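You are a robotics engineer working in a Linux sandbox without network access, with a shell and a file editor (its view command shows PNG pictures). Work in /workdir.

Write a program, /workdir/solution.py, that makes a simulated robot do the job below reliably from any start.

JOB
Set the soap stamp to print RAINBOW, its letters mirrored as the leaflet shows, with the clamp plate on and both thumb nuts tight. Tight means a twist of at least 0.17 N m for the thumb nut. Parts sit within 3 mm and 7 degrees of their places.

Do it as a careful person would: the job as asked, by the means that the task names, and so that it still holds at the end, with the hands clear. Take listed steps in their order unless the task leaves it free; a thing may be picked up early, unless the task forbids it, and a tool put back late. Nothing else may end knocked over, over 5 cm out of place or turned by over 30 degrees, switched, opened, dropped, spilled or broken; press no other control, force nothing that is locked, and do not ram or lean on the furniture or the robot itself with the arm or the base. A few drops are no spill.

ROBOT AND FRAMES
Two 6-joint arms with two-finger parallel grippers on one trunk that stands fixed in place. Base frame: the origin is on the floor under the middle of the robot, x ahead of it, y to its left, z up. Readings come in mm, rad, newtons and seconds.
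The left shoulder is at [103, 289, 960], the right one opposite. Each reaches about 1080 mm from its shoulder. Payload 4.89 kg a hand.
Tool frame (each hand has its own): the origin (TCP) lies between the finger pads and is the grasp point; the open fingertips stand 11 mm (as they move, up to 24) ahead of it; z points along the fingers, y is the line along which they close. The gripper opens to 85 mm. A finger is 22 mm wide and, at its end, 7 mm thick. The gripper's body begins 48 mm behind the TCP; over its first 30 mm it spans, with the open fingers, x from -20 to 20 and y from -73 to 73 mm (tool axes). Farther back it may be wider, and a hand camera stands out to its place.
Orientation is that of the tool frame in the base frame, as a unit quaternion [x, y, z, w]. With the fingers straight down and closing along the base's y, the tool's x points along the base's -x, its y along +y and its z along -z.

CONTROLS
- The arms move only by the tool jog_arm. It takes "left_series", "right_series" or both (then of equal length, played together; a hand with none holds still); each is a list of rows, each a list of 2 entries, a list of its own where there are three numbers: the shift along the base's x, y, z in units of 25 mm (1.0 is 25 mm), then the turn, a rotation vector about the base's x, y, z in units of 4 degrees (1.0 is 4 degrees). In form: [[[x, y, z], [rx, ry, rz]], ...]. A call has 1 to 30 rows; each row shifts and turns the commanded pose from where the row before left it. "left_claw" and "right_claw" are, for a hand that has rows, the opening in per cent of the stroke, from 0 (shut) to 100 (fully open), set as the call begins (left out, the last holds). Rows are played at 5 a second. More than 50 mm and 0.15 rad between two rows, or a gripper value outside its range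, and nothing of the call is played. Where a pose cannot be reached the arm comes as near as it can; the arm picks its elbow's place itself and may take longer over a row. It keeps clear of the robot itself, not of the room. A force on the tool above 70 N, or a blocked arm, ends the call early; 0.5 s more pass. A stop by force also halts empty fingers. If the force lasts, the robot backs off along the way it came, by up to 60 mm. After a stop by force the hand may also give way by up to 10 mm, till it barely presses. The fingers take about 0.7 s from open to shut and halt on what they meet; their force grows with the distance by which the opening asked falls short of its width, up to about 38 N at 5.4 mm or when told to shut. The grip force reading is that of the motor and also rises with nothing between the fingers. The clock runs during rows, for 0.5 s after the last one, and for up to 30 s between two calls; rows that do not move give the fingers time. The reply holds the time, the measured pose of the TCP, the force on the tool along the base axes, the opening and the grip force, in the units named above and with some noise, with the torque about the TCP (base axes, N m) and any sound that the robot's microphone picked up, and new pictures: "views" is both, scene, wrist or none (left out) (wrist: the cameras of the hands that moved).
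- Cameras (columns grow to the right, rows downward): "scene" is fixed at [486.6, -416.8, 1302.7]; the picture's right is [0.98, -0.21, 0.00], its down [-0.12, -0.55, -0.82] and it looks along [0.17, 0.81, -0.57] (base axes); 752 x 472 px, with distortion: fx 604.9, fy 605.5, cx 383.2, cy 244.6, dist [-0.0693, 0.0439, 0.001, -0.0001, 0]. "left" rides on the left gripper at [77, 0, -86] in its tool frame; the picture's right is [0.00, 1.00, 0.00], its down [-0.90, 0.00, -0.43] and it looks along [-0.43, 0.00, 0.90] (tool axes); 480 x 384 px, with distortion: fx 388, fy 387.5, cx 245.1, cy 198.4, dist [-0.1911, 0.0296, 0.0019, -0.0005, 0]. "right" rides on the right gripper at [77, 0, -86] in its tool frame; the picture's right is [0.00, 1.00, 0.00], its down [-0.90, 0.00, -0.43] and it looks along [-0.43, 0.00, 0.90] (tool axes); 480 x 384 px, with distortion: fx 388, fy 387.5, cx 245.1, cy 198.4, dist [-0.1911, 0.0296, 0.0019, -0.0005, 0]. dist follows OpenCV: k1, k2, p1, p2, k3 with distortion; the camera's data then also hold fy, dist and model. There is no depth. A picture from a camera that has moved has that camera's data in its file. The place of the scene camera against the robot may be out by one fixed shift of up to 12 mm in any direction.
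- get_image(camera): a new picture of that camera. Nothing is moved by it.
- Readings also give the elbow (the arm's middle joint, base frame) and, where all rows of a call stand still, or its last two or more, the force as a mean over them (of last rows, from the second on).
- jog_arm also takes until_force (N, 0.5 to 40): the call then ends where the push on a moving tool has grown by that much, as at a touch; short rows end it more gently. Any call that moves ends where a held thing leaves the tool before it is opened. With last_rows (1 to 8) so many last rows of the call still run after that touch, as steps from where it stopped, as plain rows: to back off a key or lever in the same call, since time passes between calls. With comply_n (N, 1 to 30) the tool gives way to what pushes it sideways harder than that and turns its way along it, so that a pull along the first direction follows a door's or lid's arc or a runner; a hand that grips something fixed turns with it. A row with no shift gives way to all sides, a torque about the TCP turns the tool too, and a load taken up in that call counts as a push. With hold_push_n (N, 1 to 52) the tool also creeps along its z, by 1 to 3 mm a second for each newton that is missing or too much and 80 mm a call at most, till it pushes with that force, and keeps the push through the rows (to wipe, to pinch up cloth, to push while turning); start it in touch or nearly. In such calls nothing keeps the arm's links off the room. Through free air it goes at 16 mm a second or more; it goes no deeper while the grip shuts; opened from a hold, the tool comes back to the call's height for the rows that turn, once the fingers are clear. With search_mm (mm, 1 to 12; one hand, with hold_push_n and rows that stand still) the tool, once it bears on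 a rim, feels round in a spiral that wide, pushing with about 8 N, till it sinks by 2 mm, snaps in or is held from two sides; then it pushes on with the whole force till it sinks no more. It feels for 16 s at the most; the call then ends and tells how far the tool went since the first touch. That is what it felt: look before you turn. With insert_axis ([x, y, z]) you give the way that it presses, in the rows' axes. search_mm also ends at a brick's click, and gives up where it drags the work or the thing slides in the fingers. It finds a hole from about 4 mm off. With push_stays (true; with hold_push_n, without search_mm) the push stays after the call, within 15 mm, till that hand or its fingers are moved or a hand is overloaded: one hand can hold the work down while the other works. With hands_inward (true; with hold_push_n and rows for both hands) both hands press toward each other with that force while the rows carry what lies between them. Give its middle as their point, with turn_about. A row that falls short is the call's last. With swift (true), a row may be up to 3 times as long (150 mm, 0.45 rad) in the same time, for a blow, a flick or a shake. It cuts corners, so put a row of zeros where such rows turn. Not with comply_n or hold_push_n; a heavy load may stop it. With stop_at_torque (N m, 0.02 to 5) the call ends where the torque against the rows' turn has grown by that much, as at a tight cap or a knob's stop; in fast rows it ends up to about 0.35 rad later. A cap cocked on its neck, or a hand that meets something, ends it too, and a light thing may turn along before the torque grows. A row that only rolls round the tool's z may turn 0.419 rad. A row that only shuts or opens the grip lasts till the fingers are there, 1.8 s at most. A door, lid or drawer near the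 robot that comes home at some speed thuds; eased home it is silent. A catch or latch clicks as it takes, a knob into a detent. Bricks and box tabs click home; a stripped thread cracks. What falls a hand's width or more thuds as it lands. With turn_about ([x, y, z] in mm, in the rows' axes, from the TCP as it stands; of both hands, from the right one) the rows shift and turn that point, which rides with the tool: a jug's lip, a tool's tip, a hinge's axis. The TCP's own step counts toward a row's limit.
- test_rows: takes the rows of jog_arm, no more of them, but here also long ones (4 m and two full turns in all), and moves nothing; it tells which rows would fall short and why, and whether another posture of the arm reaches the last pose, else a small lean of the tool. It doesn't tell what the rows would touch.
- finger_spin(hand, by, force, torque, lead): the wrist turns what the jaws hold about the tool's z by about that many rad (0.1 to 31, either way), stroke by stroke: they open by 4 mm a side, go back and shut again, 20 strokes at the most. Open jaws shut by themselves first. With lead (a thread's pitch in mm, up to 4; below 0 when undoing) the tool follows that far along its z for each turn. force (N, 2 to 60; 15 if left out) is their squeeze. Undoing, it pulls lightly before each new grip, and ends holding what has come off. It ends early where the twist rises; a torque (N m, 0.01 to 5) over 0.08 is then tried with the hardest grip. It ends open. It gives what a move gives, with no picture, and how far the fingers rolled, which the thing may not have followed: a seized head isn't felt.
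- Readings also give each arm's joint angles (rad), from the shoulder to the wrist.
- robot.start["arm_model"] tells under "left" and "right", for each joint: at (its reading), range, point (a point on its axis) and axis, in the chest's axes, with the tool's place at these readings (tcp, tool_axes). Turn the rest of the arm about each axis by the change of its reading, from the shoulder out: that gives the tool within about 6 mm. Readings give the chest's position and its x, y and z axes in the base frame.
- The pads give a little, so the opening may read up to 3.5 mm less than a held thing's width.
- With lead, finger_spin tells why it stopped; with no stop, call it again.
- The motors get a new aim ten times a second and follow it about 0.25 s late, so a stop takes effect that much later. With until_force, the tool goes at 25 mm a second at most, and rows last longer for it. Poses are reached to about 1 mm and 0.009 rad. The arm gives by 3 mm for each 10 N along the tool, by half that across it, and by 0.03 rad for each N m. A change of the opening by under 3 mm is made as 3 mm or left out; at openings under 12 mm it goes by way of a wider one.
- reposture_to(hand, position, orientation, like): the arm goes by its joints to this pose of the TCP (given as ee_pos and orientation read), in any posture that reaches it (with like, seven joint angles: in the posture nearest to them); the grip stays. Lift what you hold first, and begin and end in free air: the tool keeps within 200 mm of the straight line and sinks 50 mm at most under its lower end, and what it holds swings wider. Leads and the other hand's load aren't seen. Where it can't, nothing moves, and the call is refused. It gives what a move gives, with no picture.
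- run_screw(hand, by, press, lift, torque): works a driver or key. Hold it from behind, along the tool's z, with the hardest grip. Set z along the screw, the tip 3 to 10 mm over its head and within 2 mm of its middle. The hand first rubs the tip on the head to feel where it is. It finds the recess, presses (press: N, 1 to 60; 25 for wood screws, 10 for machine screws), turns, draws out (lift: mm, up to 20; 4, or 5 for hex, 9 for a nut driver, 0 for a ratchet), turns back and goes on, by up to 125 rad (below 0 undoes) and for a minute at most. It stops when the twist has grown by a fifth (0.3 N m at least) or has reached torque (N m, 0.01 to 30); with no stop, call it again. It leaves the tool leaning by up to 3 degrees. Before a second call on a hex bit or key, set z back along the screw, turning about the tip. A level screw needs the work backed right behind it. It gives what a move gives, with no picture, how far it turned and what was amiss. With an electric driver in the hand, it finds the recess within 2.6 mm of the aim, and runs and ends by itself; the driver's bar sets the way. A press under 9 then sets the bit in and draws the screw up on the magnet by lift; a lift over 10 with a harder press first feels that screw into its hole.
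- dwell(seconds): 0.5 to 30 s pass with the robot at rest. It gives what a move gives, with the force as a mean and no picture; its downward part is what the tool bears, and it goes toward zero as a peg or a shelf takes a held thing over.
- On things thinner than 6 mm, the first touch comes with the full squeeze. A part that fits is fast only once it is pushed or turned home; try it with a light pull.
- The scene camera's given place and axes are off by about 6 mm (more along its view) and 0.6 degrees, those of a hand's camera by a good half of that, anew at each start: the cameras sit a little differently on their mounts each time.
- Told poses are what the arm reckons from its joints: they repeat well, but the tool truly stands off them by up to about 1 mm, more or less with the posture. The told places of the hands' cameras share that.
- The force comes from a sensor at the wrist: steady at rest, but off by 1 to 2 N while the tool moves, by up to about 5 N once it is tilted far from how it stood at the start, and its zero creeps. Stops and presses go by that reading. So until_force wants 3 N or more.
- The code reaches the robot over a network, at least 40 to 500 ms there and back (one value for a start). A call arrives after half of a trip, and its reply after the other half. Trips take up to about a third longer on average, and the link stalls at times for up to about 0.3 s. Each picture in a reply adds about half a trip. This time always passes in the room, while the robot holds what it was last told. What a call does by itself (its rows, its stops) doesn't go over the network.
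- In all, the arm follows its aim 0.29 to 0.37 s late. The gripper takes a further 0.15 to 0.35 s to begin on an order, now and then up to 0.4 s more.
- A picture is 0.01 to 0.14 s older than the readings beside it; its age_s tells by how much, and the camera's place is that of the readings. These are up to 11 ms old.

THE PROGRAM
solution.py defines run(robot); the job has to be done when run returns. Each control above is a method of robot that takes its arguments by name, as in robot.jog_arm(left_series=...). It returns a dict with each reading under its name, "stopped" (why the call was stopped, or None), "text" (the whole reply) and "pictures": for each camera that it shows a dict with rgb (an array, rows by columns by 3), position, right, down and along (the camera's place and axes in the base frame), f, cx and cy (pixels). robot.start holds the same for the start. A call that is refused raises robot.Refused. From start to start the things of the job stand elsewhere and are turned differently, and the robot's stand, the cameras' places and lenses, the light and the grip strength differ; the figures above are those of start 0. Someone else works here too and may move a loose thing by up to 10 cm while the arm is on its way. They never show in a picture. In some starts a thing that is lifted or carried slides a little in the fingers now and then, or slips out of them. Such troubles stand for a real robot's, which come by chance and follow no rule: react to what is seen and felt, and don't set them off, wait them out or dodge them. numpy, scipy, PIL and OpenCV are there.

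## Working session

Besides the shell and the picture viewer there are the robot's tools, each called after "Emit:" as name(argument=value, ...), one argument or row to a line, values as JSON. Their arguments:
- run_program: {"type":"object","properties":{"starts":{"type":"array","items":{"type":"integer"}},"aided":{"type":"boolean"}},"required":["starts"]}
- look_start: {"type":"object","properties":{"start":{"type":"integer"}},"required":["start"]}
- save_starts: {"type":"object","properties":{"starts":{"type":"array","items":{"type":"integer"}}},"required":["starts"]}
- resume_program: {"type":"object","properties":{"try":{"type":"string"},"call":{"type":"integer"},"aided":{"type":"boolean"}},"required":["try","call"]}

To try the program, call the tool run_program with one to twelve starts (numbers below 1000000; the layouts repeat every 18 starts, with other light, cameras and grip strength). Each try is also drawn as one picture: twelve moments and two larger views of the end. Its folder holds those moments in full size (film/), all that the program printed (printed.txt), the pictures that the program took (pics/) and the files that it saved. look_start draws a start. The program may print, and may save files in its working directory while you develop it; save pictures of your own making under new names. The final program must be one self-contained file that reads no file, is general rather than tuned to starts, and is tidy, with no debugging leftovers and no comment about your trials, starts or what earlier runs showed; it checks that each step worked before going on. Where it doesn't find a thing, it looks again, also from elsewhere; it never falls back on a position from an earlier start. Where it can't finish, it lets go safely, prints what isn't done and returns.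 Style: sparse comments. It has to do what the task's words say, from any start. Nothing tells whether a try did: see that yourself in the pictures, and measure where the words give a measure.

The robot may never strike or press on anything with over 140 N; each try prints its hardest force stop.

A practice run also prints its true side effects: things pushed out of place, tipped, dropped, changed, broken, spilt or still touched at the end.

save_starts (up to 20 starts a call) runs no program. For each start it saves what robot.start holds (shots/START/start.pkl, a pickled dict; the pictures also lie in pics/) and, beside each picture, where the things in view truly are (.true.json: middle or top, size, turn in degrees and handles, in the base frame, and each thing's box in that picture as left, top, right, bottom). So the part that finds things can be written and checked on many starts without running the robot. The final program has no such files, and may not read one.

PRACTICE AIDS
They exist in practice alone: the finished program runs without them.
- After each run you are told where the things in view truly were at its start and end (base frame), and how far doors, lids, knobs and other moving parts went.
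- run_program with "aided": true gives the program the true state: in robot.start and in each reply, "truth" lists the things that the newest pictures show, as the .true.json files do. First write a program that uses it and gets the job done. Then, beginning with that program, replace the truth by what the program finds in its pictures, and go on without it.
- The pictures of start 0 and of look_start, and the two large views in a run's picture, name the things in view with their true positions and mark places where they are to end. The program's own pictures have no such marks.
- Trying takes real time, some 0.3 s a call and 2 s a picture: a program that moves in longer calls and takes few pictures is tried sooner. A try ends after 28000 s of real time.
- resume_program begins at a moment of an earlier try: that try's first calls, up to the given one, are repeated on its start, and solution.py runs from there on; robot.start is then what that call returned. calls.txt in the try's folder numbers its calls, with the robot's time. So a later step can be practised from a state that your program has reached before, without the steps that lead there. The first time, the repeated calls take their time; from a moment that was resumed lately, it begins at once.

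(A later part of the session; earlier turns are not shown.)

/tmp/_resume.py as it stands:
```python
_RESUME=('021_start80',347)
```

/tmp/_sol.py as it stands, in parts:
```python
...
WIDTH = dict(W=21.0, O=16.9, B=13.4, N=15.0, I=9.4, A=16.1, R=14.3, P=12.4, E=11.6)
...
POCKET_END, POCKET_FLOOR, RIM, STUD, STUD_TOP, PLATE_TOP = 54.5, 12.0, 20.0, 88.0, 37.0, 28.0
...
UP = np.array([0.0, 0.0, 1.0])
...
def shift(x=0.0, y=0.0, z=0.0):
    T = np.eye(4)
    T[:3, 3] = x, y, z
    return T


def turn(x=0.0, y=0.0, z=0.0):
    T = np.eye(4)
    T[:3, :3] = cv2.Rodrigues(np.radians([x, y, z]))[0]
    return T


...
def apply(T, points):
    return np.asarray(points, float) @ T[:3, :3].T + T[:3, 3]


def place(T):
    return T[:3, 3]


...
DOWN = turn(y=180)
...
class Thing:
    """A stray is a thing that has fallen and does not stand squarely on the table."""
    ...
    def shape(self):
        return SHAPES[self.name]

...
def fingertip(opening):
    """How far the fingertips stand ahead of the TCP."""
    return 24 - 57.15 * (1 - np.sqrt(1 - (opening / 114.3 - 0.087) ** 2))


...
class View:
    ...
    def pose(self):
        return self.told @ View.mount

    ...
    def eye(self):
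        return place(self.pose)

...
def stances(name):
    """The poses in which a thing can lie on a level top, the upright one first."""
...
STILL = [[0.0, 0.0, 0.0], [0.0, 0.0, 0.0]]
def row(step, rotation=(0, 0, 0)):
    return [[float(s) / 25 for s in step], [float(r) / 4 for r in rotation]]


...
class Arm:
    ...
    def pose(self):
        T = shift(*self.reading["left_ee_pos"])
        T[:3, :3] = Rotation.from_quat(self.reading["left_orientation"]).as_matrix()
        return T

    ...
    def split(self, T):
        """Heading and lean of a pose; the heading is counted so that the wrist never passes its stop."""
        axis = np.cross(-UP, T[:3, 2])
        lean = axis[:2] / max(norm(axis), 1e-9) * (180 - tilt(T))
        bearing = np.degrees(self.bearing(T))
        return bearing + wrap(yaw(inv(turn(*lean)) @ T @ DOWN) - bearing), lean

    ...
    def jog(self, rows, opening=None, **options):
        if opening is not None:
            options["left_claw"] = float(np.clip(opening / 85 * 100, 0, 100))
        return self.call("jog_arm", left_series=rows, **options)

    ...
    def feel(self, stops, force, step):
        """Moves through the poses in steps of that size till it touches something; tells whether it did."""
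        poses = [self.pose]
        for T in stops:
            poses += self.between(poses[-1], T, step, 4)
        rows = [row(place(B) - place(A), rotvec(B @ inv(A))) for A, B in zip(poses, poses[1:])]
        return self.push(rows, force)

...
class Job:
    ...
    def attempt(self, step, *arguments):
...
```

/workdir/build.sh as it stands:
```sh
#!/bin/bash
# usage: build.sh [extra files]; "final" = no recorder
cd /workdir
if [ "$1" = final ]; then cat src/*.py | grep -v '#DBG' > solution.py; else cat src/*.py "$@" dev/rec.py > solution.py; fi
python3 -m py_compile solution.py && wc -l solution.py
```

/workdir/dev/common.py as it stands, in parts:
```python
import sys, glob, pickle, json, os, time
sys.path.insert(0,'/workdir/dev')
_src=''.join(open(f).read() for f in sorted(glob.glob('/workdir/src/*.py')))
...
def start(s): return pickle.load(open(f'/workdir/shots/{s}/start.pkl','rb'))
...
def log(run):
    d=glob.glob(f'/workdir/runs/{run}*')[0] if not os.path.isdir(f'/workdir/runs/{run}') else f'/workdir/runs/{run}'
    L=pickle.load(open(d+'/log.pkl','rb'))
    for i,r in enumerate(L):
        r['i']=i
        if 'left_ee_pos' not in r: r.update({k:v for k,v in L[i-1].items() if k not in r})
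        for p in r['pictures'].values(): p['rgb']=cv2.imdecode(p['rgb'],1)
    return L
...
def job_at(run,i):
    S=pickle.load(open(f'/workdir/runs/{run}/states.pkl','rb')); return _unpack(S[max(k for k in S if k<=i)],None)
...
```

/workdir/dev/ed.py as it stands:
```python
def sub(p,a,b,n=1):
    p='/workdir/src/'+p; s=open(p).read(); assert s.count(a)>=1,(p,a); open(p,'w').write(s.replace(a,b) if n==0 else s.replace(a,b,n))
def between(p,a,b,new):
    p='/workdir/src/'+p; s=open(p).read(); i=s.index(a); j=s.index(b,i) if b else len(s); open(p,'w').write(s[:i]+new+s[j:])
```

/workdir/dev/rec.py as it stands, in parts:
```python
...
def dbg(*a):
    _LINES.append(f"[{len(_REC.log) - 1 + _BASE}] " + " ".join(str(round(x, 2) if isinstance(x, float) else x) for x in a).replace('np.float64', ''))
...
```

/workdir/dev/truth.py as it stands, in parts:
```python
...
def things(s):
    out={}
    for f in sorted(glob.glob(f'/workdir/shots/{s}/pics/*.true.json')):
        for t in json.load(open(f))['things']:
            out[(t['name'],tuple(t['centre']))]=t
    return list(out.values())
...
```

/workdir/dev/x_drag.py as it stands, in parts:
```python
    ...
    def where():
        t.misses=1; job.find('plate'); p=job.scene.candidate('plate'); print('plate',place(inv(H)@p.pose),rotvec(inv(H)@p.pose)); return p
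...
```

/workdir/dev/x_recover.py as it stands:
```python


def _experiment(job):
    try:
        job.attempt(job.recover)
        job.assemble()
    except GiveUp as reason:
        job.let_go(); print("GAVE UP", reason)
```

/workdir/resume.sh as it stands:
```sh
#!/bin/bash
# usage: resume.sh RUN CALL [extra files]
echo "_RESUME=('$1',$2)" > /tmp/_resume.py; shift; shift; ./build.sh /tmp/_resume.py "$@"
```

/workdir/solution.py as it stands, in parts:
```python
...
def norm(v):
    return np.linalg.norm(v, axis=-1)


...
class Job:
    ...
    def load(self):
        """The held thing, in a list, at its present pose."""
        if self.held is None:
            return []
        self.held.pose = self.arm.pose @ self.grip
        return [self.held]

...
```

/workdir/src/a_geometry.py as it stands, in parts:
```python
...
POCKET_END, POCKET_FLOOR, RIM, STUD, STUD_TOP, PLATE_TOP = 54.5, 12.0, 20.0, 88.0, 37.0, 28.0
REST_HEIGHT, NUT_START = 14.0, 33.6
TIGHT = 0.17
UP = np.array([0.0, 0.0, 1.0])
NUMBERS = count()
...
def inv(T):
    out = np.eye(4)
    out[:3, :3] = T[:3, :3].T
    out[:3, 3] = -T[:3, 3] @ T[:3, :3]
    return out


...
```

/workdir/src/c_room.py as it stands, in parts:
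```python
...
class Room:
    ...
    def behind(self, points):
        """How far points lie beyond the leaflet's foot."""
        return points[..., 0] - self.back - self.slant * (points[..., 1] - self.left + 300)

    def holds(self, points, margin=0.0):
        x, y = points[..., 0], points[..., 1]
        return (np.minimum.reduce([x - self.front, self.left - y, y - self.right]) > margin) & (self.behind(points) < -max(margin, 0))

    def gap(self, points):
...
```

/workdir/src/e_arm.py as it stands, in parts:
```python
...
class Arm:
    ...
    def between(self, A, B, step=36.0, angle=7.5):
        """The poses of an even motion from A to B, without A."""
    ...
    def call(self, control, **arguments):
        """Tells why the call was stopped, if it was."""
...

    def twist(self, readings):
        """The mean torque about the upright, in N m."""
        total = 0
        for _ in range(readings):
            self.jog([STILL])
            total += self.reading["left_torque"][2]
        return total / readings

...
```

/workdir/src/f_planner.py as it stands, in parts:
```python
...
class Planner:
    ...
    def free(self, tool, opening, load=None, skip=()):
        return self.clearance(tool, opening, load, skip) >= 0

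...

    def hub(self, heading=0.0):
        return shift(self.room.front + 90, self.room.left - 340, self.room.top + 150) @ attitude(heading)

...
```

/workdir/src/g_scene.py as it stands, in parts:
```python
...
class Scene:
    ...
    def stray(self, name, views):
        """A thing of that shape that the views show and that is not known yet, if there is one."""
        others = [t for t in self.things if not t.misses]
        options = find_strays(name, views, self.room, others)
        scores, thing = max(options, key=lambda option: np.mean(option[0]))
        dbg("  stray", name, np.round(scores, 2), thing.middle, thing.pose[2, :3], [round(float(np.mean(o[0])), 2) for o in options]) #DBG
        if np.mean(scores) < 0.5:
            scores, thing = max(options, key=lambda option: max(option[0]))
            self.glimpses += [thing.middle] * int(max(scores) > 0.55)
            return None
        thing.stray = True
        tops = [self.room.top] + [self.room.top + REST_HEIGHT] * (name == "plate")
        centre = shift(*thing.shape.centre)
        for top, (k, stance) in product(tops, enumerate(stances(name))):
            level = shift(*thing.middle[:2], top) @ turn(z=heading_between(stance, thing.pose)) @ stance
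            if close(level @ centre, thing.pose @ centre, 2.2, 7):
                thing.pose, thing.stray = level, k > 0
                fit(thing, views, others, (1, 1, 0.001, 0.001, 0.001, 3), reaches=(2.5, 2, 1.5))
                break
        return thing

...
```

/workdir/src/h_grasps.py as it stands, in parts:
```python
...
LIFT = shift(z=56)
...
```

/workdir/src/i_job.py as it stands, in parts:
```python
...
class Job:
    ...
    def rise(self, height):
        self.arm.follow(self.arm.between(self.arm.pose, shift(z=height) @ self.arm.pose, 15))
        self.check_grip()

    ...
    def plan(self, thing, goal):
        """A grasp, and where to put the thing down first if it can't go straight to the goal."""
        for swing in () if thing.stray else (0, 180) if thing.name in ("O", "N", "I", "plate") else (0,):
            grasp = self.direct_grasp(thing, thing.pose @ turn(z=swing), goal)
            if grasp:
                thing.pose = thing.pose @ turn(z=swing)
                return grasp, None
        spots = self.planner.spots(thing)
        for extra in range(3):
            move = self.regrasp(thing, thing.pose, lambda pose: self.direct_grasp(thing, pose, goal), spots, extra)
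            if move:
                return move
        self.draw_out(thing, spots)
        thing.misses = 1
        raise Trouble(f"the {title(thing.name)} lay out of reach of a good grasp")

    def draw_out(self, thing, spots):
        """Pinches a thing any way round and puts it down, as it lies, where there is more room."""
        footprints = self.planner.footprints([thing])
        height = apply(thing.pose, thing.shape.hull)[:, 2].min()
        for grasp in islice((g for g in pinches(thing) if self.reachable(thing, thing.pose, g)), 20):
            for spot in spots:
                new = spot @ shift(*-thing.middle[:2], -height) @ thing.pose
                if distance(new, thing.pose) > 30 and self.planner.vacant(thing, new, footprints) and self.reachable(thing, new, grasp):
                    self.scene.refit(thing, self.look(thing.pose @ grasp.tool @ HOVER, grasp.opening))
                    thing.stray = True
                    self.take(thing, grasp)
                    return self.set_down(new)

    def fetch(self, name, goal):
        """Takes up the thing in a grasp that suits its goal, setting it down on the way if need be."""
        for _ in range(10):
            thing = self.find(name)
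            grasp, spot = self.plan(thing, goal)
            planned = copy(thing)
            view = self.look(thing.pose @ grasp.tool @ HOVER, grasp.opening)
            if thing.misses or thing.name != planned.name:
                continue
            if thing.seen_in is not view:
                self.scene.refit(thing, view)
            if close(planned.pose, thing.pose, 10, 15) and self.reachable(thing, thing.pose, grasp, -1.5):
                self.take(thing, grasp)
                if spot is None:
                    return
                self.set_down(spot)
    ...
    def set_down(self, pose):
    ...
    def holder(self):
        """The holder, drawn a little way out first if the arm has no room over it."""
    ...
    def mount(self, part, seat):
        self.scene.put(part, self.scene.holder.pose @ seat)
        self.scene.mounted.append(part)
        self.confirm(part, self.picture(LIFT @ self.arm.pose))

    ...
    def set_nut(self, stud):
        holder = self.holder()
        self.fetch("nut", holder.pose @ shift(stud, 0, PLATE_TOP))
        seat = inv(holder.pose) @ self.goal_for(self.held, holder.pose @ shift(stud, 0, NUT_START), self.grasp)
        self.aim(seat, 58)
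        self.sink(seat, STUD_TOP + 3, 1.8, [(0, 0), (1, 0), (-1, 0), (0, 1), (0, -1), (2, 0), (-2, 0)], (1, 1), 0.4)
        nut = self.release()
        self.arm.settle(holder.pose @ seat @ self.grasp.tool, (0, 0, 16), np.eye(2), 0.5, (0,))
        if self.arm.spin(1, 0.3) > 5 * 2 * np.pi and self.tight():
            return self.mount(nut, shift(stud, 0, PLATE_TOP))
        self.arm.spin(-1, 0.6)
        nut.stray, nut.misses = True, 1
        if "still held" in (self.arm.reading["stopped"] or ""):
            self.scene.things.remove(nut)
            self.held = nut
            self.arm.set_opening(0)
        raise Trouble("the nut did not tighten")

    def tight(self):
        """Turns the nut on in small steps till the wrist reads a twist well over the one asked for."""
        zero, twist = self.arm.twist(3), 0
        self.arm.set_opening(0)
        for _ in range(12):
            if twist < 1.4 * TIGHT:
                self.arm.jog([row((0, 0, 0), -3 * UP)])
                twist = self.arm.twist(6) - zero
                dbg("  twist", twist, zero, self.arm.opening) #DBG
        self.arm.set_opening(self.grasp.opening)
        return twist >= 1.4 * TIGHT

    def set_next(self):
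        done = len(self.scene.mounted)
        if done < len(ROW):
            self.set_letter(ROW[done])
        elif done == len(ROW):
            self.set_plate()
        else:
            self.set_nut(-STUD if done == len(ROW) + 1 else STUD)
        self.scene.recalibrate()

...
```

```bash
cd /workdir && cat > /tmp/e.py <<'E'
import sys; sys.path.insert(0,'/workdir/dev')
from ed import *
sub('i_job.py','''        self.draw_out(thing, spots)
        thing.misses = 1
''','''        if not self.lift_out(thing, spots):
            self.slide_out(thing)
        thing.misses = 1
''')
sub('i_job.py','''    def draw_out(self, thing, spots):
        """Pinches a thing any way round and puts it down, as it lies, where there is more room."""''','''    def lift_out(self, thing, spots):
        """Pinches a thing any way round and puts it down, as it lies, where there is more room. Tells whether it could."""''')
sub('i_job.py','''                    return self.set_down(new)
''','''                    self.set_down(new)
                    return True
        return False

    def slide_out(self, thing):
        """Presses lightly on a thing with the shut fingertips and slides it to where it has more room."""
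        for way, tool in product(self.planner.ways_out(thing), presses(thing)):
            drop = max(0, apply(thing.pose, thing.shape.hull)[:, 2].max() - self.room.top - 14) * UP / 2
            path = [LIFT, np.eye(4), shift(*way / 2), shift(*way - drop), shift(*way) @ LIFT]
            if all(self.planner.free(T @ tool, 0, skip=[thing]) for T in path):
                dbg("slide", thing.name, way, place(tool), self.arm.split(tool)) #DBG
                self.go(LIFT @ tool, 0)
                if self.arm.feel([shift(z=-12) @ tool], 4, 3):
                    self.arm.jog([STILL] * 3 + [row(way / 16)] * 16, hold_push_n=5, insert_axis=[0, 0, -1])
                    thing.pose, thing.stray = shift(*way) @ thing.pose, True
                return self.rise(LIFT[2, 3])
''')
sub('f_planner.py','''    def hub(self''','''    def ways_out(self, thing):
        """Short level shifts that give a thing more room without running it into another, the best first."""
        footprints, hull = self.footprints([thing]), apply(thing.pose, thing.shape.hull)

        def space(way):
            return min(footprints.query((hull + way)[:, :2])[0].min(), self.room.inset(hull + way).min() / 2)

        options, now = [], space(0)
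        for length, angle in product((20, 35, 50), range(0, 360, 15)):
            way = length * turn(z=angle)[:3, 0]
            spaces = [space(t * way) for t in np.linspace(0.2, 1, 5)]
            if min(spaces) > min(3, now - 1) and spaces[-1] > now + 3:
                options.append((spaces[-1] + np.mean(spaces), way))
        return [way for _, way in sorted(options, key=lambda option: -option[0])[:8]]

    def hub(self''')
sub('c_room.py','''    def holds(self, points, margin=0.0):
        x, y = points[..., 0], points[..., 1]
        return (np.minimum.reduce([x - self.front, self.left - y, y - self.right]) > margin) & (self.behind(points) < -max(margin, 0))
''','''    def inset(self, points):
        """How far points lie inside the free part of the top."""
        x, y, before = points[..., 0], points[..., 1], -self.behind(points)
        return np.minimum.reduce([x - self.front, self.left - y, y - self.right, np.where(before > 0, before, -99)])

    def holds(self, points, margin=0.0):
        return self.inset(points) > margin
''')
open('/workdir/src/h_grasps.py','a').write('''

def presses(thing):
    """Poses of the shut hand with its fingertips on an upper face of the thing, those with the least lean first."""
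    axis = np.argmax(abs(thing.pose[2, :3]))
    tops = thing.shape.boxes.mean(1)
    tops[:, axis] = thing.shape.boxes[:, int(thing.pose[2, axis] > 0), axis]
    for lean, point, heading in product((0, 25, 45), apply(thing.pose, tops[:1 if thing.name in WIDTH else 4]), range(0, 360, 30)):
        yield shift(*point) @ turn(z=heading) @ turn(y=lean) @ DOWN @ shift(9 * (lean > 0), 0, -fingertip(0))
''')
E
python3 /tmp/e.py; cat > dev/h6.py <<'E'
from common import *
run='021_start80'; L=log(run)
job=job_at(run,347); job.arm.reading=L[347-102]; job.held=None
t=[t for t in job.scene.things if t.name=='plate'][0]; t.misses=0
class Got(Exception): pass
def go(*a): raise Got
job.go=go
def tr(t):
    t0=time.time()
    try: job.slide_out(t); print('none')
    except Got: pass
    print(time.time()-t0)
tr(t)
t=Thing('I',shift(744,540,740)@stances('I')[1]); job.scene.things.append(t); tr(t)
E
python3 dev/h6.py
```

```text
slide plate [17.5  30.31  0.  ] [745.27 133.04 787.34] (np.float64(-1.2434497875801753e-14), array([ 0., -0.]))
0.061553239822387695
none
0.07247447967529297
```

```bash
cd /workdir && ./resume.sh 021_start80 347 dev/x_recover.py
```

```text
1974 solution.py
```

Emit:
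resume_program(
  try="021_start80",
  call=347,
)

```text
start 80: the program ran to its end; ended at 5482 s after 1110 calls; force stops 0; side effects: st o on the floor; picture: runs/023_start80/film.png
truly, at the start (base frame, mm): stamp holder middle [715.0, 135.0, 758.0], turned -91.0 degrees; w letter block middle [832.0, 363.0, 758.0], turned 98.0 degrees; o letter block middle [676.0, 431.0, 758.0], turned 130.0 degrees; b letter block middle [644.0, 200.0, 758.0], turned 32.0 degrees; n letter block middle [801.0, 309.0, 758.0], turned -43.0 degrees; i letter block middle [642.0, 63.0, 758.0], turned 157.0 degrees; a letter block middle [657.0, 297.0, 758.0], turned -12.0 degrees; r letter block middle [812.0, -3.0, 758.0], turned 175.0 degrees; clamp plate middle [853.0, 135.0, 758.0], turned -66.0 degrees; thumb nut middle [612.0, 106.0, 747.0], turned -99.0 degrees; thumb nut middle [854.0, 281.0, 747.0], turned -21.0 degrees; e letter block middle [636.0, 158.0, 758.0], turned -88.0 degrees; p letter block middle [643.0, 346.0, 758.0], turned -87.0 degrees; lid middle [867.0, -150.0, 845.0], turned -20.0 degrees; purple dye bottle middle [867.0, -150.0, 805.0], turned -20.0 degrees; lid middle [918.0, -112.0, 845.0], turned -40.0 degrees
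truly, at the end (base frame, mm): stamp holder middle [712.0, 138.0, 758.0], turned -88.0 degrees; w letter block middle [711.0, 181.0, 770.0], turned -88.0 degrees; o letter block middle [500.0, 407.0, 18.0], turned -147.0 degrees; b letter block middle [712.0, 149.0, 770.0], turned -88.0 degrees; n letter block middle [713.0, 135.0, 770.0], turned -88.0 degrees; i letter block middle [713.0, 122.0, 770.0], turned 92.0 degrees; a letter block middle [713.0, 109.0, 770.0], turned -88.0 degrees; r letter block middle [714.0, 92.0, 770.0], turned -88.0 degrees; clamp plate middle [713.0, 137.0, 764.0], turned -88.0 degrees; thumb nut middle [709.0, 226.0, 781.0], turned -55.0 degrees; thumb nut middle [715.0, 230.0, 795.0], turned -63.0 degrees; e letter block middle [636.0, 158.0, 758.0], turned -88.0 degrees; p letter block middle [643.0, 346.0, 758.0], turned -87.0 degrees; plate rest middle [854.0, 134.0, 747.0], turned -67.0 degrees; leaflet middle [1051.0, 197.0, 873.0], turned -88.0 degrees; lid middle [918.0, -112.0, 845.0], turned -40.0 degrees
the nut did not tighten; trying again
the nut did not tighten; trying again
a part slipped out of the fingers; trying again
the nut did not tighten; trying again
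the nut did not tighten; trying again
a part slipped out of the fingers; trying again
the nut did not tighten; trying again
the nut did not tighten; trying again
the nut did not tighten; trying again
the nut did not tighten; trying again
GAVE UP one step kept going wrong
```

```bash
cd /workdir && grep -v "refit\|grip \|first" runs/023_start80/dbg.txt | cut -c1-170 | sed -n 1,75p
```

```text
[347] CHECKPOINT 7 t 863.5
[349] CHECKPOINT 7 t 866.1
[353]   stray plate [0.8  0.83 0.79] [769.66 143.42 743.35] [0.   0.02 1.  ] [0.8, 0.8, 0.8]
[354] take plate [769.69 143.61 743.9 ] -85 0 heading, lean ((-85.21246932203235), array([-0., -0.])) 10 17 t 894.9
[363]   down True [ 0.16 -0.41 -0.3 ] 0 ((-85.20962975926491), array([-0.14, -0.01]))
[366] take plate [762.73 355.57 743.9 ] -85 0 heading, lean ((-85.18013283874782), array([0., 0.])) 40 52 t 917.5
[381]   sink (0, 0) [ 0.61  0.22 30.43] True [ 0.75 -0.04 -0.77] [ 0.21 -1.    0.7 ]
[383]   shows plate 0.75 223 [ 0.27  0.56 -0.68]
[383] CHECKPOINT 8 t 950.7
[384] take nut [611.77 105.46 748.91] 0 0 heading, lean ((-89.99999999132018), array([-0.,  0.])) 25 37 t 952.8
[394]   sink (0, 0) [-0.24 -0.01  5.73] True [-0.34 -0.01  1.53] [ 0.41 -1.    1.  ]
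[396]   spin None 18.5
[397]   spin None 34.21
[398]   spin the twist at the wrist rose to the torque asked for 37.73
[410]   twist 0.13 0.01 23.5
[417]   twist 0.17 0.01 24.1
[424]   twist 0.15 0.01 24.4
[431]   twist 0.15 0.01 24.4
[438]   twist 0.11 0.01 24.9
[445]   twist 0.09 0.01 24.9
[452]   twist 0.07 0.01 24.9
[459]   twist 0.08 0.01 24.9
[466]   twist 0.04 0.01 24.9
[473]   twist -0.01 0.01 24.9
[480]   twist -0.03 0.01 24.4
[487]   twist -0.03 0.01 24.4
[489]   spin None -16.06
[490]   spin None -31.77
[491]   spin None -42.81
[492]   spin it has come off its thread and is still held -47.53
[494] TROUBLE the nut did not tighten [713.4 223.2 810.2] 23.2
[494] CHECKPOINT 8 t 1465.3
[500]   down True [ 0.62 -0.12 -0.06] 0 ((147.84027522230784), array([0.13, 0.21]))
[506]   stray nut [0.88 0.82 0.85] [723.28 315.79 749.  ] [ 0.06 -0.03  1.  ] [0.85, 0.85, 0.81, 0.83, 0.37, 0.36, 0.3, 0.28]
[507] take nut [854.89 280.59 748.91] 0 0 heading, lean ((119.99999996973756), array([-0., -0.])) 25 37 t 1504.3
[516]   sink (0, 0) [-0.17  0.06  7.17] True [-0.1   0.33  1.27] [ 0.7 -0.4  1.1]
[520]   spin None 18.5
[521]   spin None 34.21
[522]   spin the twist at the wrist rose to the torque asked for 37.73
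[534]   twist 0.12 0.04 23.5
[541]   twist 0.15 0.04 24.1
[548]   twist 0.08 0.04 24.1
[555]   twist 0.1 0.04 24.4
[562]   twist 0.14 0.04 24.4
[569]   twist 0.08 0.04 24.9
[576]   twist 0.04 0.04 24.9
[583]   twist 0.04 0.04 24.9
[590]   twist 0.03 0.04 24.9
[597]   twist -0.02 0.04 24.9
[604]   twist -0.03 0.04 24.9
[611]   twist -0.07 0.04 24.4
[613]   spin None -16.06
[614]   spin None -31.77
[615]   spin it has come off its thread and is still held -41.19
[617] TROUBLE the nut did not tighten [714.8 223.8 811. ] 23.2
[617] CHECKPOINT 8 t 1972.8
[623]   down True [ 0.01 -0.09  0.15] 0 ((150.45232238087337), array([-0.2 , -0.35]))
[629]   stray nut [0.91 0.84 0.88] [801.84 276.09 748.68] [0.02 0.01 1.  ] [0.86, 0.88, 0.24, 0.26, 0.3, 0.31, 0.85, 0.82]
[630] take nut [723.36 315.84 748.91] 0 0 heading, lean ((119.99999995202788), array([ 0., -0.])) 25 37 t 2013.9
[636] TROUBLE a part slipped out of the fingers [718.  257.6 825.3] 0.0
[636] CHECKPOINT 8 t 2025.7
[641]   stray nut [0.82 0.86 0.86] [725.1  268.97 748.64] [0.01 0.02 1.  ] [0.85, 0.83, 0.84, 0.83, 0.3, 0.34, 0.33, 0.33]
[642] take nut [801.65 275.72 748.91] 0 0 heading, lean ((119.99999995467586), array([-0.,  0.])) 25 37 t 2051.0
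[652]   sink (0, 0) [ 0.29 -0.    6.86] True [-0.29 -0.1   1.26] [ 0.2 -0.4  1.6]
[654]   spin None 18.5
[655]   spin None 34.21
[656]   spin the twist at the wrist rose to the torque asked for 38.4
[668]   twist 0.16 0.04 23.5
[675]   twist 0.14 0.04 24.1
[682]   twist 0.14 0.04 24.1
[689]   twist 0.13 0.04 24.4
[696]   twist 0.12 0.04 24.9
[703]   twist 0.09 0.04 24.9
[710]   twist 0.06 0.04 24.9
[717]   twist 0.03 0.04 24.9
```

```bash
cd /workdir && cat > dev/exp3.py <<'E'
import numpy as np
from scipy.spatial.transform import Rotation
S=[[0,0,0],[0,0,0]]
def run(robot):
    p0=np.array(robot.start['left_ee_pos'])
    def nut(r=None):
        r=r or robot.get_image(camera='left')
        ns=[t for t in r['truth'] if 'nut' in t['name'] and np.linalg.norm(np.array(t['middle'])[:2]-p0[:2])<10]
        return [v for k,v in ns[0].items() if 'turn' in k][0] if ns else None
    def spin(by,torque,force=15):
        r=robot.finger_spin(hand='left',by=by,force=force,torque=torque,lead=float(np.sign(by)))
        return f"{nut()} (roll {r['fingers rolled']:.1f} {(r['stopped'] or '')[:9]}{r.get('sound') or ''})"
    print('tight',nut())
    print('undone',spin(-1.2,2,60))
    r=robot.jog_arm(left_series=[S]*6,left_claw=0); print('grip',r['left_gripper_force'],r['left_grip_width'])
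    out=[]
    for k in range(40):
        r=robot.jog_arm(left_series=[[[0,0,0],[0,0,-0.75]],S],views='wrist'); out.append((nut(r),r['left_torque'][2]))
        if np.mean([o[1] for o in out[-3:]])>0.15 or r['left_grip_width']>24.5: break
    print(out)
    robot.jog_arm(left_series=[S]*4,left_claw=44)
    for T in (0.3,0.3,0.3,0.36,0.36):
        print('undone',spin(-1.5,2,60),'T',T,'->',spin(8,T),'again',spin(4,T))
E
cp dev/exp3.py solution.py; python3 -c "
import json;d=json.load(open('/workdir/shots/0/pics/000_left.true.json')) if __import__('os').path.exists('/workdir/shots/0/pics/000_left.true.json') else None;print(str(d)[:500])"; ls shots/0 shots/0/pics
```

```text
{'time_s': 0.0, 'things': [{'name': 'stamp holder', 'centre': [619.0, 178.0, 758.0], 'size': [212.0, 48.0, 37.0], 'yaw': -82.0, 'tilt': 0, 'foot_top_z': [740.0, 777.0], 'box': [-21, 220, 142, 287]}, {'name': 'w letter block', 'centre': [531.0, 442.0, 758.0], 'size': [21.0, 24.0, 36.0], 'yaw': 104.0, 'tilt': 0, 'foot_top_z': [740.0, 776.0], 'box': [263, 168, 289, 202]}, {'name': 'o letter block', 'centre': [729.0, 290.0, 758.0], 'size': [17.0, 24.0, 36.0], 'yaw': -32.0, 'tilt': 0, 'foot_top_z': [
shots/0:
pics
start.pkl

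shots/0/pics:
000_left.json
000_left.png
000_left.true.json
000_right.json
000_right.png
000_right.true.json
000_scene.json
000_scene.png
000_scene.true.json
```

```bash
cd /workdir && sed -i "s/np.array(t\['middle'\])/np.array(t['centre'])/; s/return \[v for k,v in ns\[0\].items() if 'turn' in k\]\[0\] if ns else None/return ns[0]['yaw'] if ns else None/" dev/exp3.py && cp dev/exp3.py solution.py && sed -n 396,399p runs/023_start80/calls.txt
```

```text
396 1039.2 s finger_spin
397 1101.7 s finger_spin
398 1135.5 s finger_spin
399 1136.7 s jog_arm
```

Emit:
resume_program(
  try="023_start80",
  call=398,
  aided=true,
)

```text
start 80: the program ran to its end; ended at 1075 s after 75 calls; force stops 0; side effects: none; picture: runs/024_start80/film.png
truly, at the start (base frame, mm): stamp holder middle [715.0, 135.0, 758.0], turned -91.0 degrees; w letter block middle [832.0, 363.0, 758.0], turned 98.0 degrees; o letter block middle [676.0, 431.0, 758.0], turned 130.0 degrees; b letter block middle [644.0, 200.0, 758.0], turned 32.0 degrees; n letter block middle [801.0, 309.0, 758.0], turned -43.0 degrees; i letter block middle [642.0, 63.0, 758.0], turned 157.0 degrees; a letter block middle [657.0, 297.0, 758.0], turned -12.0 degrees; r letter block middle [812.0, -3.0, 758.0], turned 175.0 degrees; clamp plate middle [853.0, 135.0, 758.0], turned -66.0 degrees; thumb nut middle [612.0, 106.0, 747.0], turned -99.0 degrees; thumb nut middle [854.0, 281.0, 747.0], turned -21.0 degrees; e letter block middle [636.0, 158.0, 758.0], turned -88.0 degrees; p letter block middle [643.0, 346.0, 758.0], turned -87.0 degrees; lid middle [867.0, -150.0, 845.0], turned -20.0 degrees; purple dye bottle middle [867.0, -150.0, 805.0], turned -20.0 degrees; lid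 middle [918.0, -112.0, 845.0], turned -40.0 degrees
truly, at the end (base frame, mm): stamp holder middle [715.0, 135.0, 758.0], turned -91.0 degrees; w letter block middle [715.0, 179.0, 770.0], turned -91.0 degrees; o letter block middle [716.0, 160.0, 770.0], turned 89.0 degrees; b letter block middle [715.0, 145.0, 770.0], turned -91.0 degrees; n letter block middle [715.0, 130.0, 770.0], turned -91.0 degrees; i letter block middle [715.0, 117.0, 770.0], turned 89.0 degrees; a letter block middle [714.0, 104.0, 770.0], turned -91.0 degrees; r letter block middle [715.0, 88.0, 770.0], turned -91.0 degrees; clamp plate middle [756.0, 133.0, 753.0], turned -91.0 degrees; thumb nut middle [612.0, 106.0, 747.0], turned -99.0 degrees; thumb nut middle [855.0, 281.0, 747.0], turned -20.0 degrees; e letter block middle [636.0, 158.0, 758.0], turned -88.0 degrees; p letter block middle [643.0, 346.0, 758.0], turned -87.0 degrees; plate rest middle [853.0, 135.0, 747.0], turned -66.0 degrees; leaflet middle [1051.0, 197.0, 873.0], turned -88.0 degrees; lid middle [918.0, -112.0, 845.0], turned -40.0 degrees
tight None
undone None (roll 0.0 the jaws )
grip 18.5 0.0
[(None, 0.02), (None, 0.03), (None, 0.03), (None, 0.03), (None, 0.03), (None, 0.02), (None, 0.02), (None, 0.02), (None, 0.02), (None, 0.01), (None, 0.0), (None, 0.02), (None, 0.02), (None, 0.0), (None, 0.0), (None, 0.0), (None, 0.01), (None, 0.0), (None, 0.03), (None, -0.01), (None, 0.01), (None, 0.02), (None, 0.0), (None, 0.01), (None, 0.01), (None, 0.01), (None, -0.01), (None, 0.0), (None, 0.01), (None, 0.0), (None, 0.0), (None, 0.01), (None, -0.01), (None, 0.01), (None, 0.02), (None, 0.02), (None, -0.01), (None, 0.0), (None, -0.01), (None, 0.0)]
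undone None (roll 0.0 the jaws ) T 0.3 -> None (roll 0.0 the jaws ) again None (roll 0.0 the jaws )
undone None (roll 0.0 the jaws ) T 0.3 -> None (roll 0.0 the jaws ) again None (roll 0.0 the jaws )
undone None (roll 0.0 the jaws ) T 0.3 -> None (roll 0.0 the jaws ) again None (roll 0.0 the jaws )
undone None (roll 0.0 the jaws ) T 0.36 -> None (roll 0.0 the jaws ) again None (roll 0.0 the jaws )
undone None (roll 0.0 the jaws ) T 0.36 -> None (roll 0.0 the jaws ) again None (roll 0.0 the jaws )
```

```bash
cd /workdir && cat > dev/x_twist.py <<'E'


class _Done(Exception): pass
def _tight(job):
    robot=job.arm.robot; S=STILL
    p0=place(job.arm.pose)
    def nut(r=None):
        r=r or robot.get_image(camera='left')
        ns=[t for t in r['truth'] if 'nut' in t['name'] and norm(np.array(t['centre'])[:2]-p0[:2])<10]
        return int(ns[0]['yaw']) if ns else None
    def spin(by,torque,force=15):
        r=robot.finger_spin(hand='left',by=by,force=force,torque=torque,lead=float(np.sign(by)))
        return f"{nut()} ({r['fingers rolled']:.1f} {(r['stopped'] or '')[:9]}{r.get('sound') or ''})"
    print('tight',nut(),'undone',spin(-1.2,2,60))
    r=robot.jog_arm(left_series=[S]*6,left_claw=0); print('grip',r['left_gripper_force'],r['left_grip_width'])
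    out=[]
    for k in range(40):
        r=robot.jog_arm(left_series=[[[0,0,0],[0,0,-0.75]],S],views='wrist'); out.append((nut(r),r['left_torque'][2]))
        if np.mean([o[1] for o in out[-3:]])>0.19 or r['left_grip_width']>24.5: break
    print(' '.join(f'{a}:{b}' for a,b in out[-14:]))
    robot.jog_arm(left_series=[S]*4,left_claw=44)
    for T in (0.3,0.3,0.3,0.4):
        spin(-1.5,2,60); print('T',T,'->',spin(8,T),'again',spin(4,T))
    raise _Done
Job.tight=_tight
def _assemble(job):
    job.attempt(job.set_plate)
    try: job.attempt(job.set_nut,-STUD)
    except _Done: pass
Job.assemble=_assemble
E
./build.sh dev/x_twist.py
```

```text
1995 solution.py
```

Emit:
run_program(
  starts=[80,40,72],
  aided=true,
)

```text
start 80: the program ran to its end; ended at 508 s after 92 calls; force stops 0; side effects: none; picture: runs/025_start80/film.png
truly, at the start (base frame, mm): stamp holder middle [715.0, 135.0, 758.0], turned -91.0 degrees; w letter block middle [832.0, 363.0, 758.0], turned 98.0 degrees; o letter block middle [676.0, 431.0, 758.0], turned 130.0 degrees; b letter block middle [644.0, 200.0, 758.0], turned 32.0 degrees; n letter block middle [801.0, 309.0, 758.0], turned -43.0 degrees; i letter block middle [642.0, 63.0, 758.0], turned 157.0 degrees; a letter block middle [657.0, 297.0, 758.0], turned -12.0 degrees; r letter block middle [812.0, -3.0, 758.0], turned 175.0 degrees; clamp plate middle [853.0, 135.0, 758.0], turned -66.0 degrees; thumb nut middle [612.0, 106.0, 747.0], turned -99.0 degrees; thumb nut middle [854.0, 281.0, 747.0], turned -21.0 degrees; e letter block middle [636.0, 158.0, 758.0], turned -88.0 degrees; p letter block middle [643.0, 346.0, 758.0], turned -87.0 degrees; lid middle [867.0, -150.0, 845.0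], turned -20.0 degrees; purple dye bottle middle [867.0, -150.0, 805.0], turned -20.0 degrees; lid middle [918.0, -112.0, 845.0], turned -40.0 degrees
truly, at the end (base frame, mm): stamp holder middle [715.0, 136.0, 758.0], turned -90.0 degrees; w letter block middle [832.0, 363.0, 758.0], turned 98.0 degrees; o letter block middle [676.0, 431.0, 758.0], turned 130.0 degrees; b letter block middle [644.0, 200.0, 758.0], turned 32.0 degrees; n letter block middle [801.0, 309.0, 758.0], turned -43.0 degrees; i letter block middle [642.0, 63.0, 758.0], turned 157.0 degrees; a letter block middle [657.0, 297.0, 758.0], turned -12.0 degrees; r letter block middle [812.0, -3.0, 758.0], turned 175.0 degrees; clamp plate middle [716.0, 136.0, 764.0], turned -91.0 degrees; thumb nut middle [716.0, 224.0, 775.0], turned -40.0 degrees; thumb nut middle [877.0, 228.0, 747.0], turned -25.0 degrees; e letter block middle [636.0, 158.0, 758.0], turned -88.0 degrees; p letter block middle [643.0, 346.0, 758.0], turned -87.0 degrees; plate rest middle [853.0, 135.0, 747.0], turned -66.0 degrees; leaflet middle [1051.0, 197.0, 873.0], turned -88.0 degrees; red dye bottle middle [918.0, -112.0, 805.0], turned -40.0 degrees
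the fingers missed the nut; trying again
tight -40 undone 26 (-1.2 )
grip 22.6 23.2
9:0.07 6:0.04 3:0.05 0:0.05 -3:0.01 -6:0.05 -9:0.08 -12:0.06 -15:0.07 -18:0.14 -21:0.1 -23:0.2 -26:0.21 -28:0.21
T 0.3 -> -41 (1.4 the twist) again -41 (0.0 the twist)
T 0.3 -> -40 (1.4 the twist) again -42 (3.4 the twist)
T 0.3 -> -40 (1.4 the twist) again -41 (3.2 the twist)
T 0.4 -> -39 (6.2 the twist) again -40 (4.0 )

start 40: the program ran to its end; ended at 489 s after 104 calls; force stops 0; side effects: none; picture: runs/025_start40/film.png
truly, at the start (base frame, mm): stamp holder middle [722.0, 144.0, 758.0], turned -81.0 degrees; w letter block middle [829.0, 284.0, 758.0], turned 144.0 degrees; o letter block middle [621.0, 289.0, 758.0], turned 174.0 degrees; b letter block middle [709.0, -3.0, 758.0], turned 32.0 degrees; n letter block middle [854.0, 207.0, 758.0], turned 159.0 degrees; i letter block middle [742.0, 362.0, 758.0], turned -171.0 degrees; a letter block middle [837.0, 381.0, 758.0], turned 15.0 degrees; r letter block middle [661.0, 299.0, 758.0], turned -110.0 degrees; clamp plate middle [831.0, 55.0, 758.0], turned -95.0 degrees; thumb nut middle [633.0, 225.0, 747.0], turned -76.0 degrees; thumb nut middle [629.0, 431.0, 747.0], turned -48.0 degrees; lid middle [867.0, -150.0, 845.0], turned -20.0 degrees; purple dye bottle middle [867.0, -150.0, 805.0], turned -20.0 degrees; lid middle [918.0, -112.0, 845.0], turned -40.0 degrees; p letter block middle [643.0, 346.0, 758.0], turned -87.0 degrees; red dye bottle middle [918.0, -112.0, 805.0], turned -40.0 degrees
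truly, at the end (base frame, mm): stamp holder middle [722.0, 144.0, 758.0], turned -81.0 degrees; w letter block middle [829.0, 284.0, 758.0], turned 144.0 degrees; o letter block middle [621.0, 289.0, 758.0], turned 174.0 degrees; b letter block middle [709.0, -3.0, 758.0], turned 32.0 degrees; n letter block middle [854.0, 207.0, 758.0], turned 159.0 degrees; i letter block middle [742.0, 362.0, 758.0], turned -171.0 degrees; a letter block middle [837.0, 381.0, 758.0], turned 15.0 degrees; r letter block middle [661.0, 299.0, 758.0], turned -110.0 degrees; clamp plate middle [722.0, 145.0, 764.0], turned -81.0 degrees; thumb nut middle [708.0, 231.0, 775.0], turned -26.0 degrees; thumb nut middle [629.0, 431.0, 747.0], turned -48.0 degrees; e letter block middle [636.0, 158.0, 758.0], turned -88.0 degrees; plate rest middle [832.0, 55.0, 747.0], turned -96.0 degrees; leaflet middle [1049.0, 288.0, 873.0], turned -106.0 degrees; red dye bottle middle [918.0, -112.0, 805.0], turned -40.0 degrees; lid middle [918.0, -112.0, 845.0], turned -40.0 degrees
a part slipped out of the fingers; trying again
tight -17 undone 52 (-1.2 )
grip 38.0 23.0
31:0.02 29:0.02 25:0.03 23:0.05 19:0.05 17:0.03 14:0.05 11:0.06 8:0.06 5:0.09 2:0.11 -1:0.18 -3:0.18 -6:0.22
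T 0.3 -> -19 (1.5 the twist) again -21 (0.0 the twist)
T 0.3 -> -22 (1.1 the twist) again -22 (0.0 the twist)
T 0.3 -> -22 (1.1 the twist) again -22 (0.0 the twist)
T 0.4 -> -25 (4.2 the twist) again -26 (0.8 the twist)

start 72: the program ran to its end; ended at 463 s after 89 calls; force stops 0; side effects: none; picture: runs/025_start72/film.png
truly, at the start (base frame, mm): stamp holder middle [619.0, 178.0, 758.0], turned -82.0 degrees; w letter block middle [531.0, 442.0, 758.0], turned 104.0 degrees; o letter block middle [729.0, 290.0, 758.0], turned -32.0 degrees; b letter block middle [719.0, 341.0, 758.0], turned -55.0 degrees; n letter block middle [798.0, 347.0, 758.0], turned 70.0 degrees; i letter block middle [591.0, 434.0, 758.0], turned -86.0 degrees; a letter block middle [660.0, 324.0, 758.0], turned 57.0 degrees; r letter block middle [536.0, 153.0, 758.0], turned 180.0 degrees; clamp plate middle [735.0, 136.0, 758.0], turned -95.0 degrees; thumb nut middle [511.0, 291.0, 747.0], turned -178.0 degrees; thumb nut middle [599.0, 498.0, 747.0], turned 111.0 degrees; lid middle [767.0, -100.0, 845.0], turned -20.0 degrees; e letter block middle [536.0, 208.0, 758.0], turned -88.0 degrees; purple dye bottle middle [767.0, -100.0, 805.0], turned -20.0 degrees; lid middle [818.0, -62.0, 845.0], turned -40.0 degrees; plate rest middle [735.0, 136.0, 747.0], turned -95.0 degrees
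truly, at the end (base frame, mm): stamp holder middle [619.0, 179.0, 758.0], turned -82.0 degrees; o letter block middle [729.0, 290.0, 758.0], turned -32.0 degrees; b letter block middle [719.0, 341.0, 758.0], turned -55.0 degrees; n letter block middle [798.0, 347.0, 758.0], turned 70.0 degrees; i letter block middle [591.0, 434.0, 758.0], turned -86.0 degrees; a letter block middle [660.0, 324.0, 758.0], turned 57.0 degrees; r letter block middle [536.0, 153.0, 758.0], turned 180.0 degrees; clamp plate middle [619.0, 179.0, 764.0], turned -81.0 degrees; thumb nut middle [606.0, 266.0, 775.0], turned -124.0 degrees; thumb nut middle [599.0, 498.0, 747.0], turned 111.0 degrees; plate rest middle [735.0, 136.0, 747.0], turned -95.0 degrees; leaflet middle [974.0, 255.0, 873.0], turned -91.0 degrees; red dye bottle middle [818.0, -62.0, 805.0], turned -40.0 degrees; lid middle [818.0, -62.0, 845.0], turned -40.0 degrees; purple dye bottle middle [767.0, -100.0, 805.0], turned -20.0 degrees; lid middle [767.0, -100.0, 845.0], turned -20.0 degrees
tight -119 undone -52 (-1.2 )
grip 31.5 23.2
-75:0.03 -78:0.03 -81:0.03 -84:0.04 -87:0.04 -90:0.06 -93:0.05 -96:0.08 -98:0.11 -101:0.15 -103:0.17 -106:0.17 -109:0.21 -111:0.26
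T 0.3 -> -120 (1.4 the twist) again -121 (0.0 the twist)
T 0.3 -> -121 (1.4 the twist) again -121 (0.0 the twist)
T 0.3 -> -121 (1.4 the twist) again -121 (0.0 the twist)
T 0.4 -> -122 (5.4 the twist) again -124 (4.0 )
```

```bash
cd /workdir && grep -v "refit\|grip \|first\|twist \|spin None" runs/023_start80/dbg.txt | cut -c1-150 | sed -n '42,200p' | grep -v CHECK | tail -34; cat > dev/q4.py <<'E'
from common import *
out=[]
for d in sorted(glob.glob('/workdir/runs/01[4-7]*')):
    L=pickle.load(open(d+'/log.pkl','rb')); out.append((d.split('start')[-1],max(r.get('left_gripper_force',0) for r in L)))
print(sorted(dict(out).items(),key=lambda o:o[1]))
E
python3 dev/q4.py
```

```text
[892] take nut [812.87 276.74 748.91] 0 0 heading, lean ((119.99999994387707), array([0., 0.])) 25 37 t 3148.6
[897] TROUBLE a part slipped out of the fingers [812.9 277.  822.7] 0.0
[903]   stray nut [0.91 0.83 0.84] [813.59 277.31 748.59] [-0.03 -0.01  1.  ] [0.85, 0.86, 0.29, 0.28, 0.62, 0.85, 0.26, 0.28]
[904] take nut [722.99 314.95 748.91] 0 0 heading, lean ((119.99999998752276), array([0., 0.])) 25 37 t 3184.9
[913]   sink (0, 0) [0.14 0.26 7.19] True [ 0.08 -0.23  1.29] [0.2 0.5 1.4]
[1010]   spin it has come off its thread and is still held -45.78
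[1012] TROUBLE the nut did not tighten [711.6 223.7 809.4] 23.2
[1018]   down True [0.39 0.34 2.96] 0 ((57.99969251700251), array([ 0.21, -0.13]))
[1023]   stray nut [0.84 0.84 0.85] [723.79 317.67 749.04] [0.01 0.07 1.  ] [0.83, 0.81, 0.84, 0.79, 0.3, 0.32, 0.25, 0.27]
[1024] take nut [813.48 277.08 748.91] 0 0 heading, lean ((119.99999992577605), array([0., 0.])) 25 37 t 3727.1
[1038]   sink (0, 0) [-0.13  0.25  6.05] True [0.1  0.04 1.25] [-0.41 -0.39  1.7 ]
[1135]   spin it has come off its thread and is still held -47.12
[1137] TROUBLE the nut did not tighten [711.6 224.3 809. ] 23.2
[1143]   down True [ 0.04 -0.03 -0.36] 0 ((145.81035851155346), array([-0.03, -0.04]))
[1149]   stray nut [0.9  0.89 0.89] [801.97 275.76 748.44] [ 0.   -0.05  1.  ] [0.9, 0.88, 0.32, 0.32, 0.62, 0.84, 0.3, 0.27]
[1150] take nut [723.78 317.64 748.91] 0 0 heading, lean ((119.99999996578813), array([0., 0.])) 25 37 t 4271.0
[1159]   sink (0, 0) [-0.12  0.21  7.37] True [ 0.08 -0.14  1.07] [0.  0.2 1.4]
[1261] TROUBLE the nut did not tighten [710.3 225.9 805.9] 35.6
[1266]   stray nut [0.5  0.43 0.48] [710.28 225.47 782.59] [-0.07  0.03  1.  ] [0.47, 0.47, 0.27, 0.27, 0.27, 0.31, 0.27, 0.27]
[1267] take nut [802.21 276.09 748.91] 0 0 heading, lean ((119.9999999305616), array([0., 0.])) 25 37 t 4871.6
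[1283]   sink (0, 0) [-0.45  0.81 10.33] True [-0.78  1.37 10.74] [-0.45 -1.79  5.3 ]
[1295]   sink (1, 0) [ 0.07  0.85 10.53] True [-0.08  1.4  11.04] [-0.55 -1.79  4.6 ]
[1307]   sink (-1, 0) [-1.07  0.16 10.53] True [-1.46  0.22 11.03] [-1.85 -1.95  4.1 ]
[1319]   sink (0, 1) [-0.78  1.17 10.53] True [-0.79  1.22 11.03] [ 0.99 -0.33  4.6 ]
[1331]   sink (0, -1) [ 0.39 -0.71 10.53] True [-0.37 -0.   11.03] [ 1.29 -0.33  3.6 ]
[1343]   sink (2, 0) [ 0.73  1.01 10.93] True [ 0.47  1.55 11.23] [-1.4  -0.16  2.8 ]
[1355]   sink (-2, 0) [-2.08 -0.7   9.83] True [-2.36 -0.63  9.23] [0.21 0.49 4.2 ]
[1456]   spin it turns too hard, or the strokes slip, at about 0.41 N m -44.63
[1456] TROUBLE the nut did not tighten [711.2 226.9 807.4] 36.1
[('68', 21.5), ('80', 23.5), ('82', 23.5), ('87', 25.4), ('76', 26.6), ('74', 28.5), ('63', 28.7), ('70', 29.1), ('71', 29.5), ('64', 29.6), ('72', 32.5), ('86', 35.6), ('73', 36.6), ('65', 37.3), ('88', 37.5), ('40', 38.8), ('85', 40.6), ('56', 42.4), ('57', 42.6), ('84', 42.6)]
```

```bash
cd /workdir && cat > /tmp/e.py <<'E'
import sys; sys.path.insert(0,'/workdir/dev')
from ed import *
between('i_job.py','''        if self.arm.spin(1, 0.3)''','''        nut.stray, nut.misses''','''        # The last twist asked for is smaller, for fingers that slip before they reach the first.
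        if self.arm.spin(1, (0.3, 0.3, 0.3, 0.23)) > THREAD_TURN:
            return self.mount(nut, shift(stud, 0, PLATE_TOP))
        self.arm.spin(-1, (0.6,) * 4)
''')
between('i_job.py','    def tight(self):','    def set_next','')
between('e_arm.py','    def twist(self',None,'''    def spin(self, sense, torques):
        """Screws a nut on (1) or off (-1). Returns the turn in rad after which the twist rose, or 0 if it didn't."""
        rolled = 0
        for torque in torques:
            stopped = self.call("finger_spin", hand="left", by=25 * sense, force=15, torque=torque, lead=sense)
            rolled += self.reading["fingers rolled"]
            dbg("  spin", stopped, rolled) #DBG
            if "torque asked" in (stopped or ""):
                return rolled
            if stopped and "slip" not in stopped:
                break
        return 0
''')
sub('a_geometry.py','TIGHT = 0.17\n','THREAD_TURN = 30.0  # rad that a nut takes at least from the stud\'s tip down to the plate\n')
sub('g_scene.py','''        if np.mean(scores) < 0.5:
''','''        # A nut on a stud shares many of its edges with the stamp.
        on_stud = name == "nut" and self.holder and norm(abs(place(inv(self.holder.pose) @ thing.pose)[:2]) - (STUD, 0)) < 4
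        if np.mean(scores) < (0.36 if on_stud else 0.5):
''')
E
python3 /tmp/e.py; ./build.sh
```

```text
1950 solution.py
```

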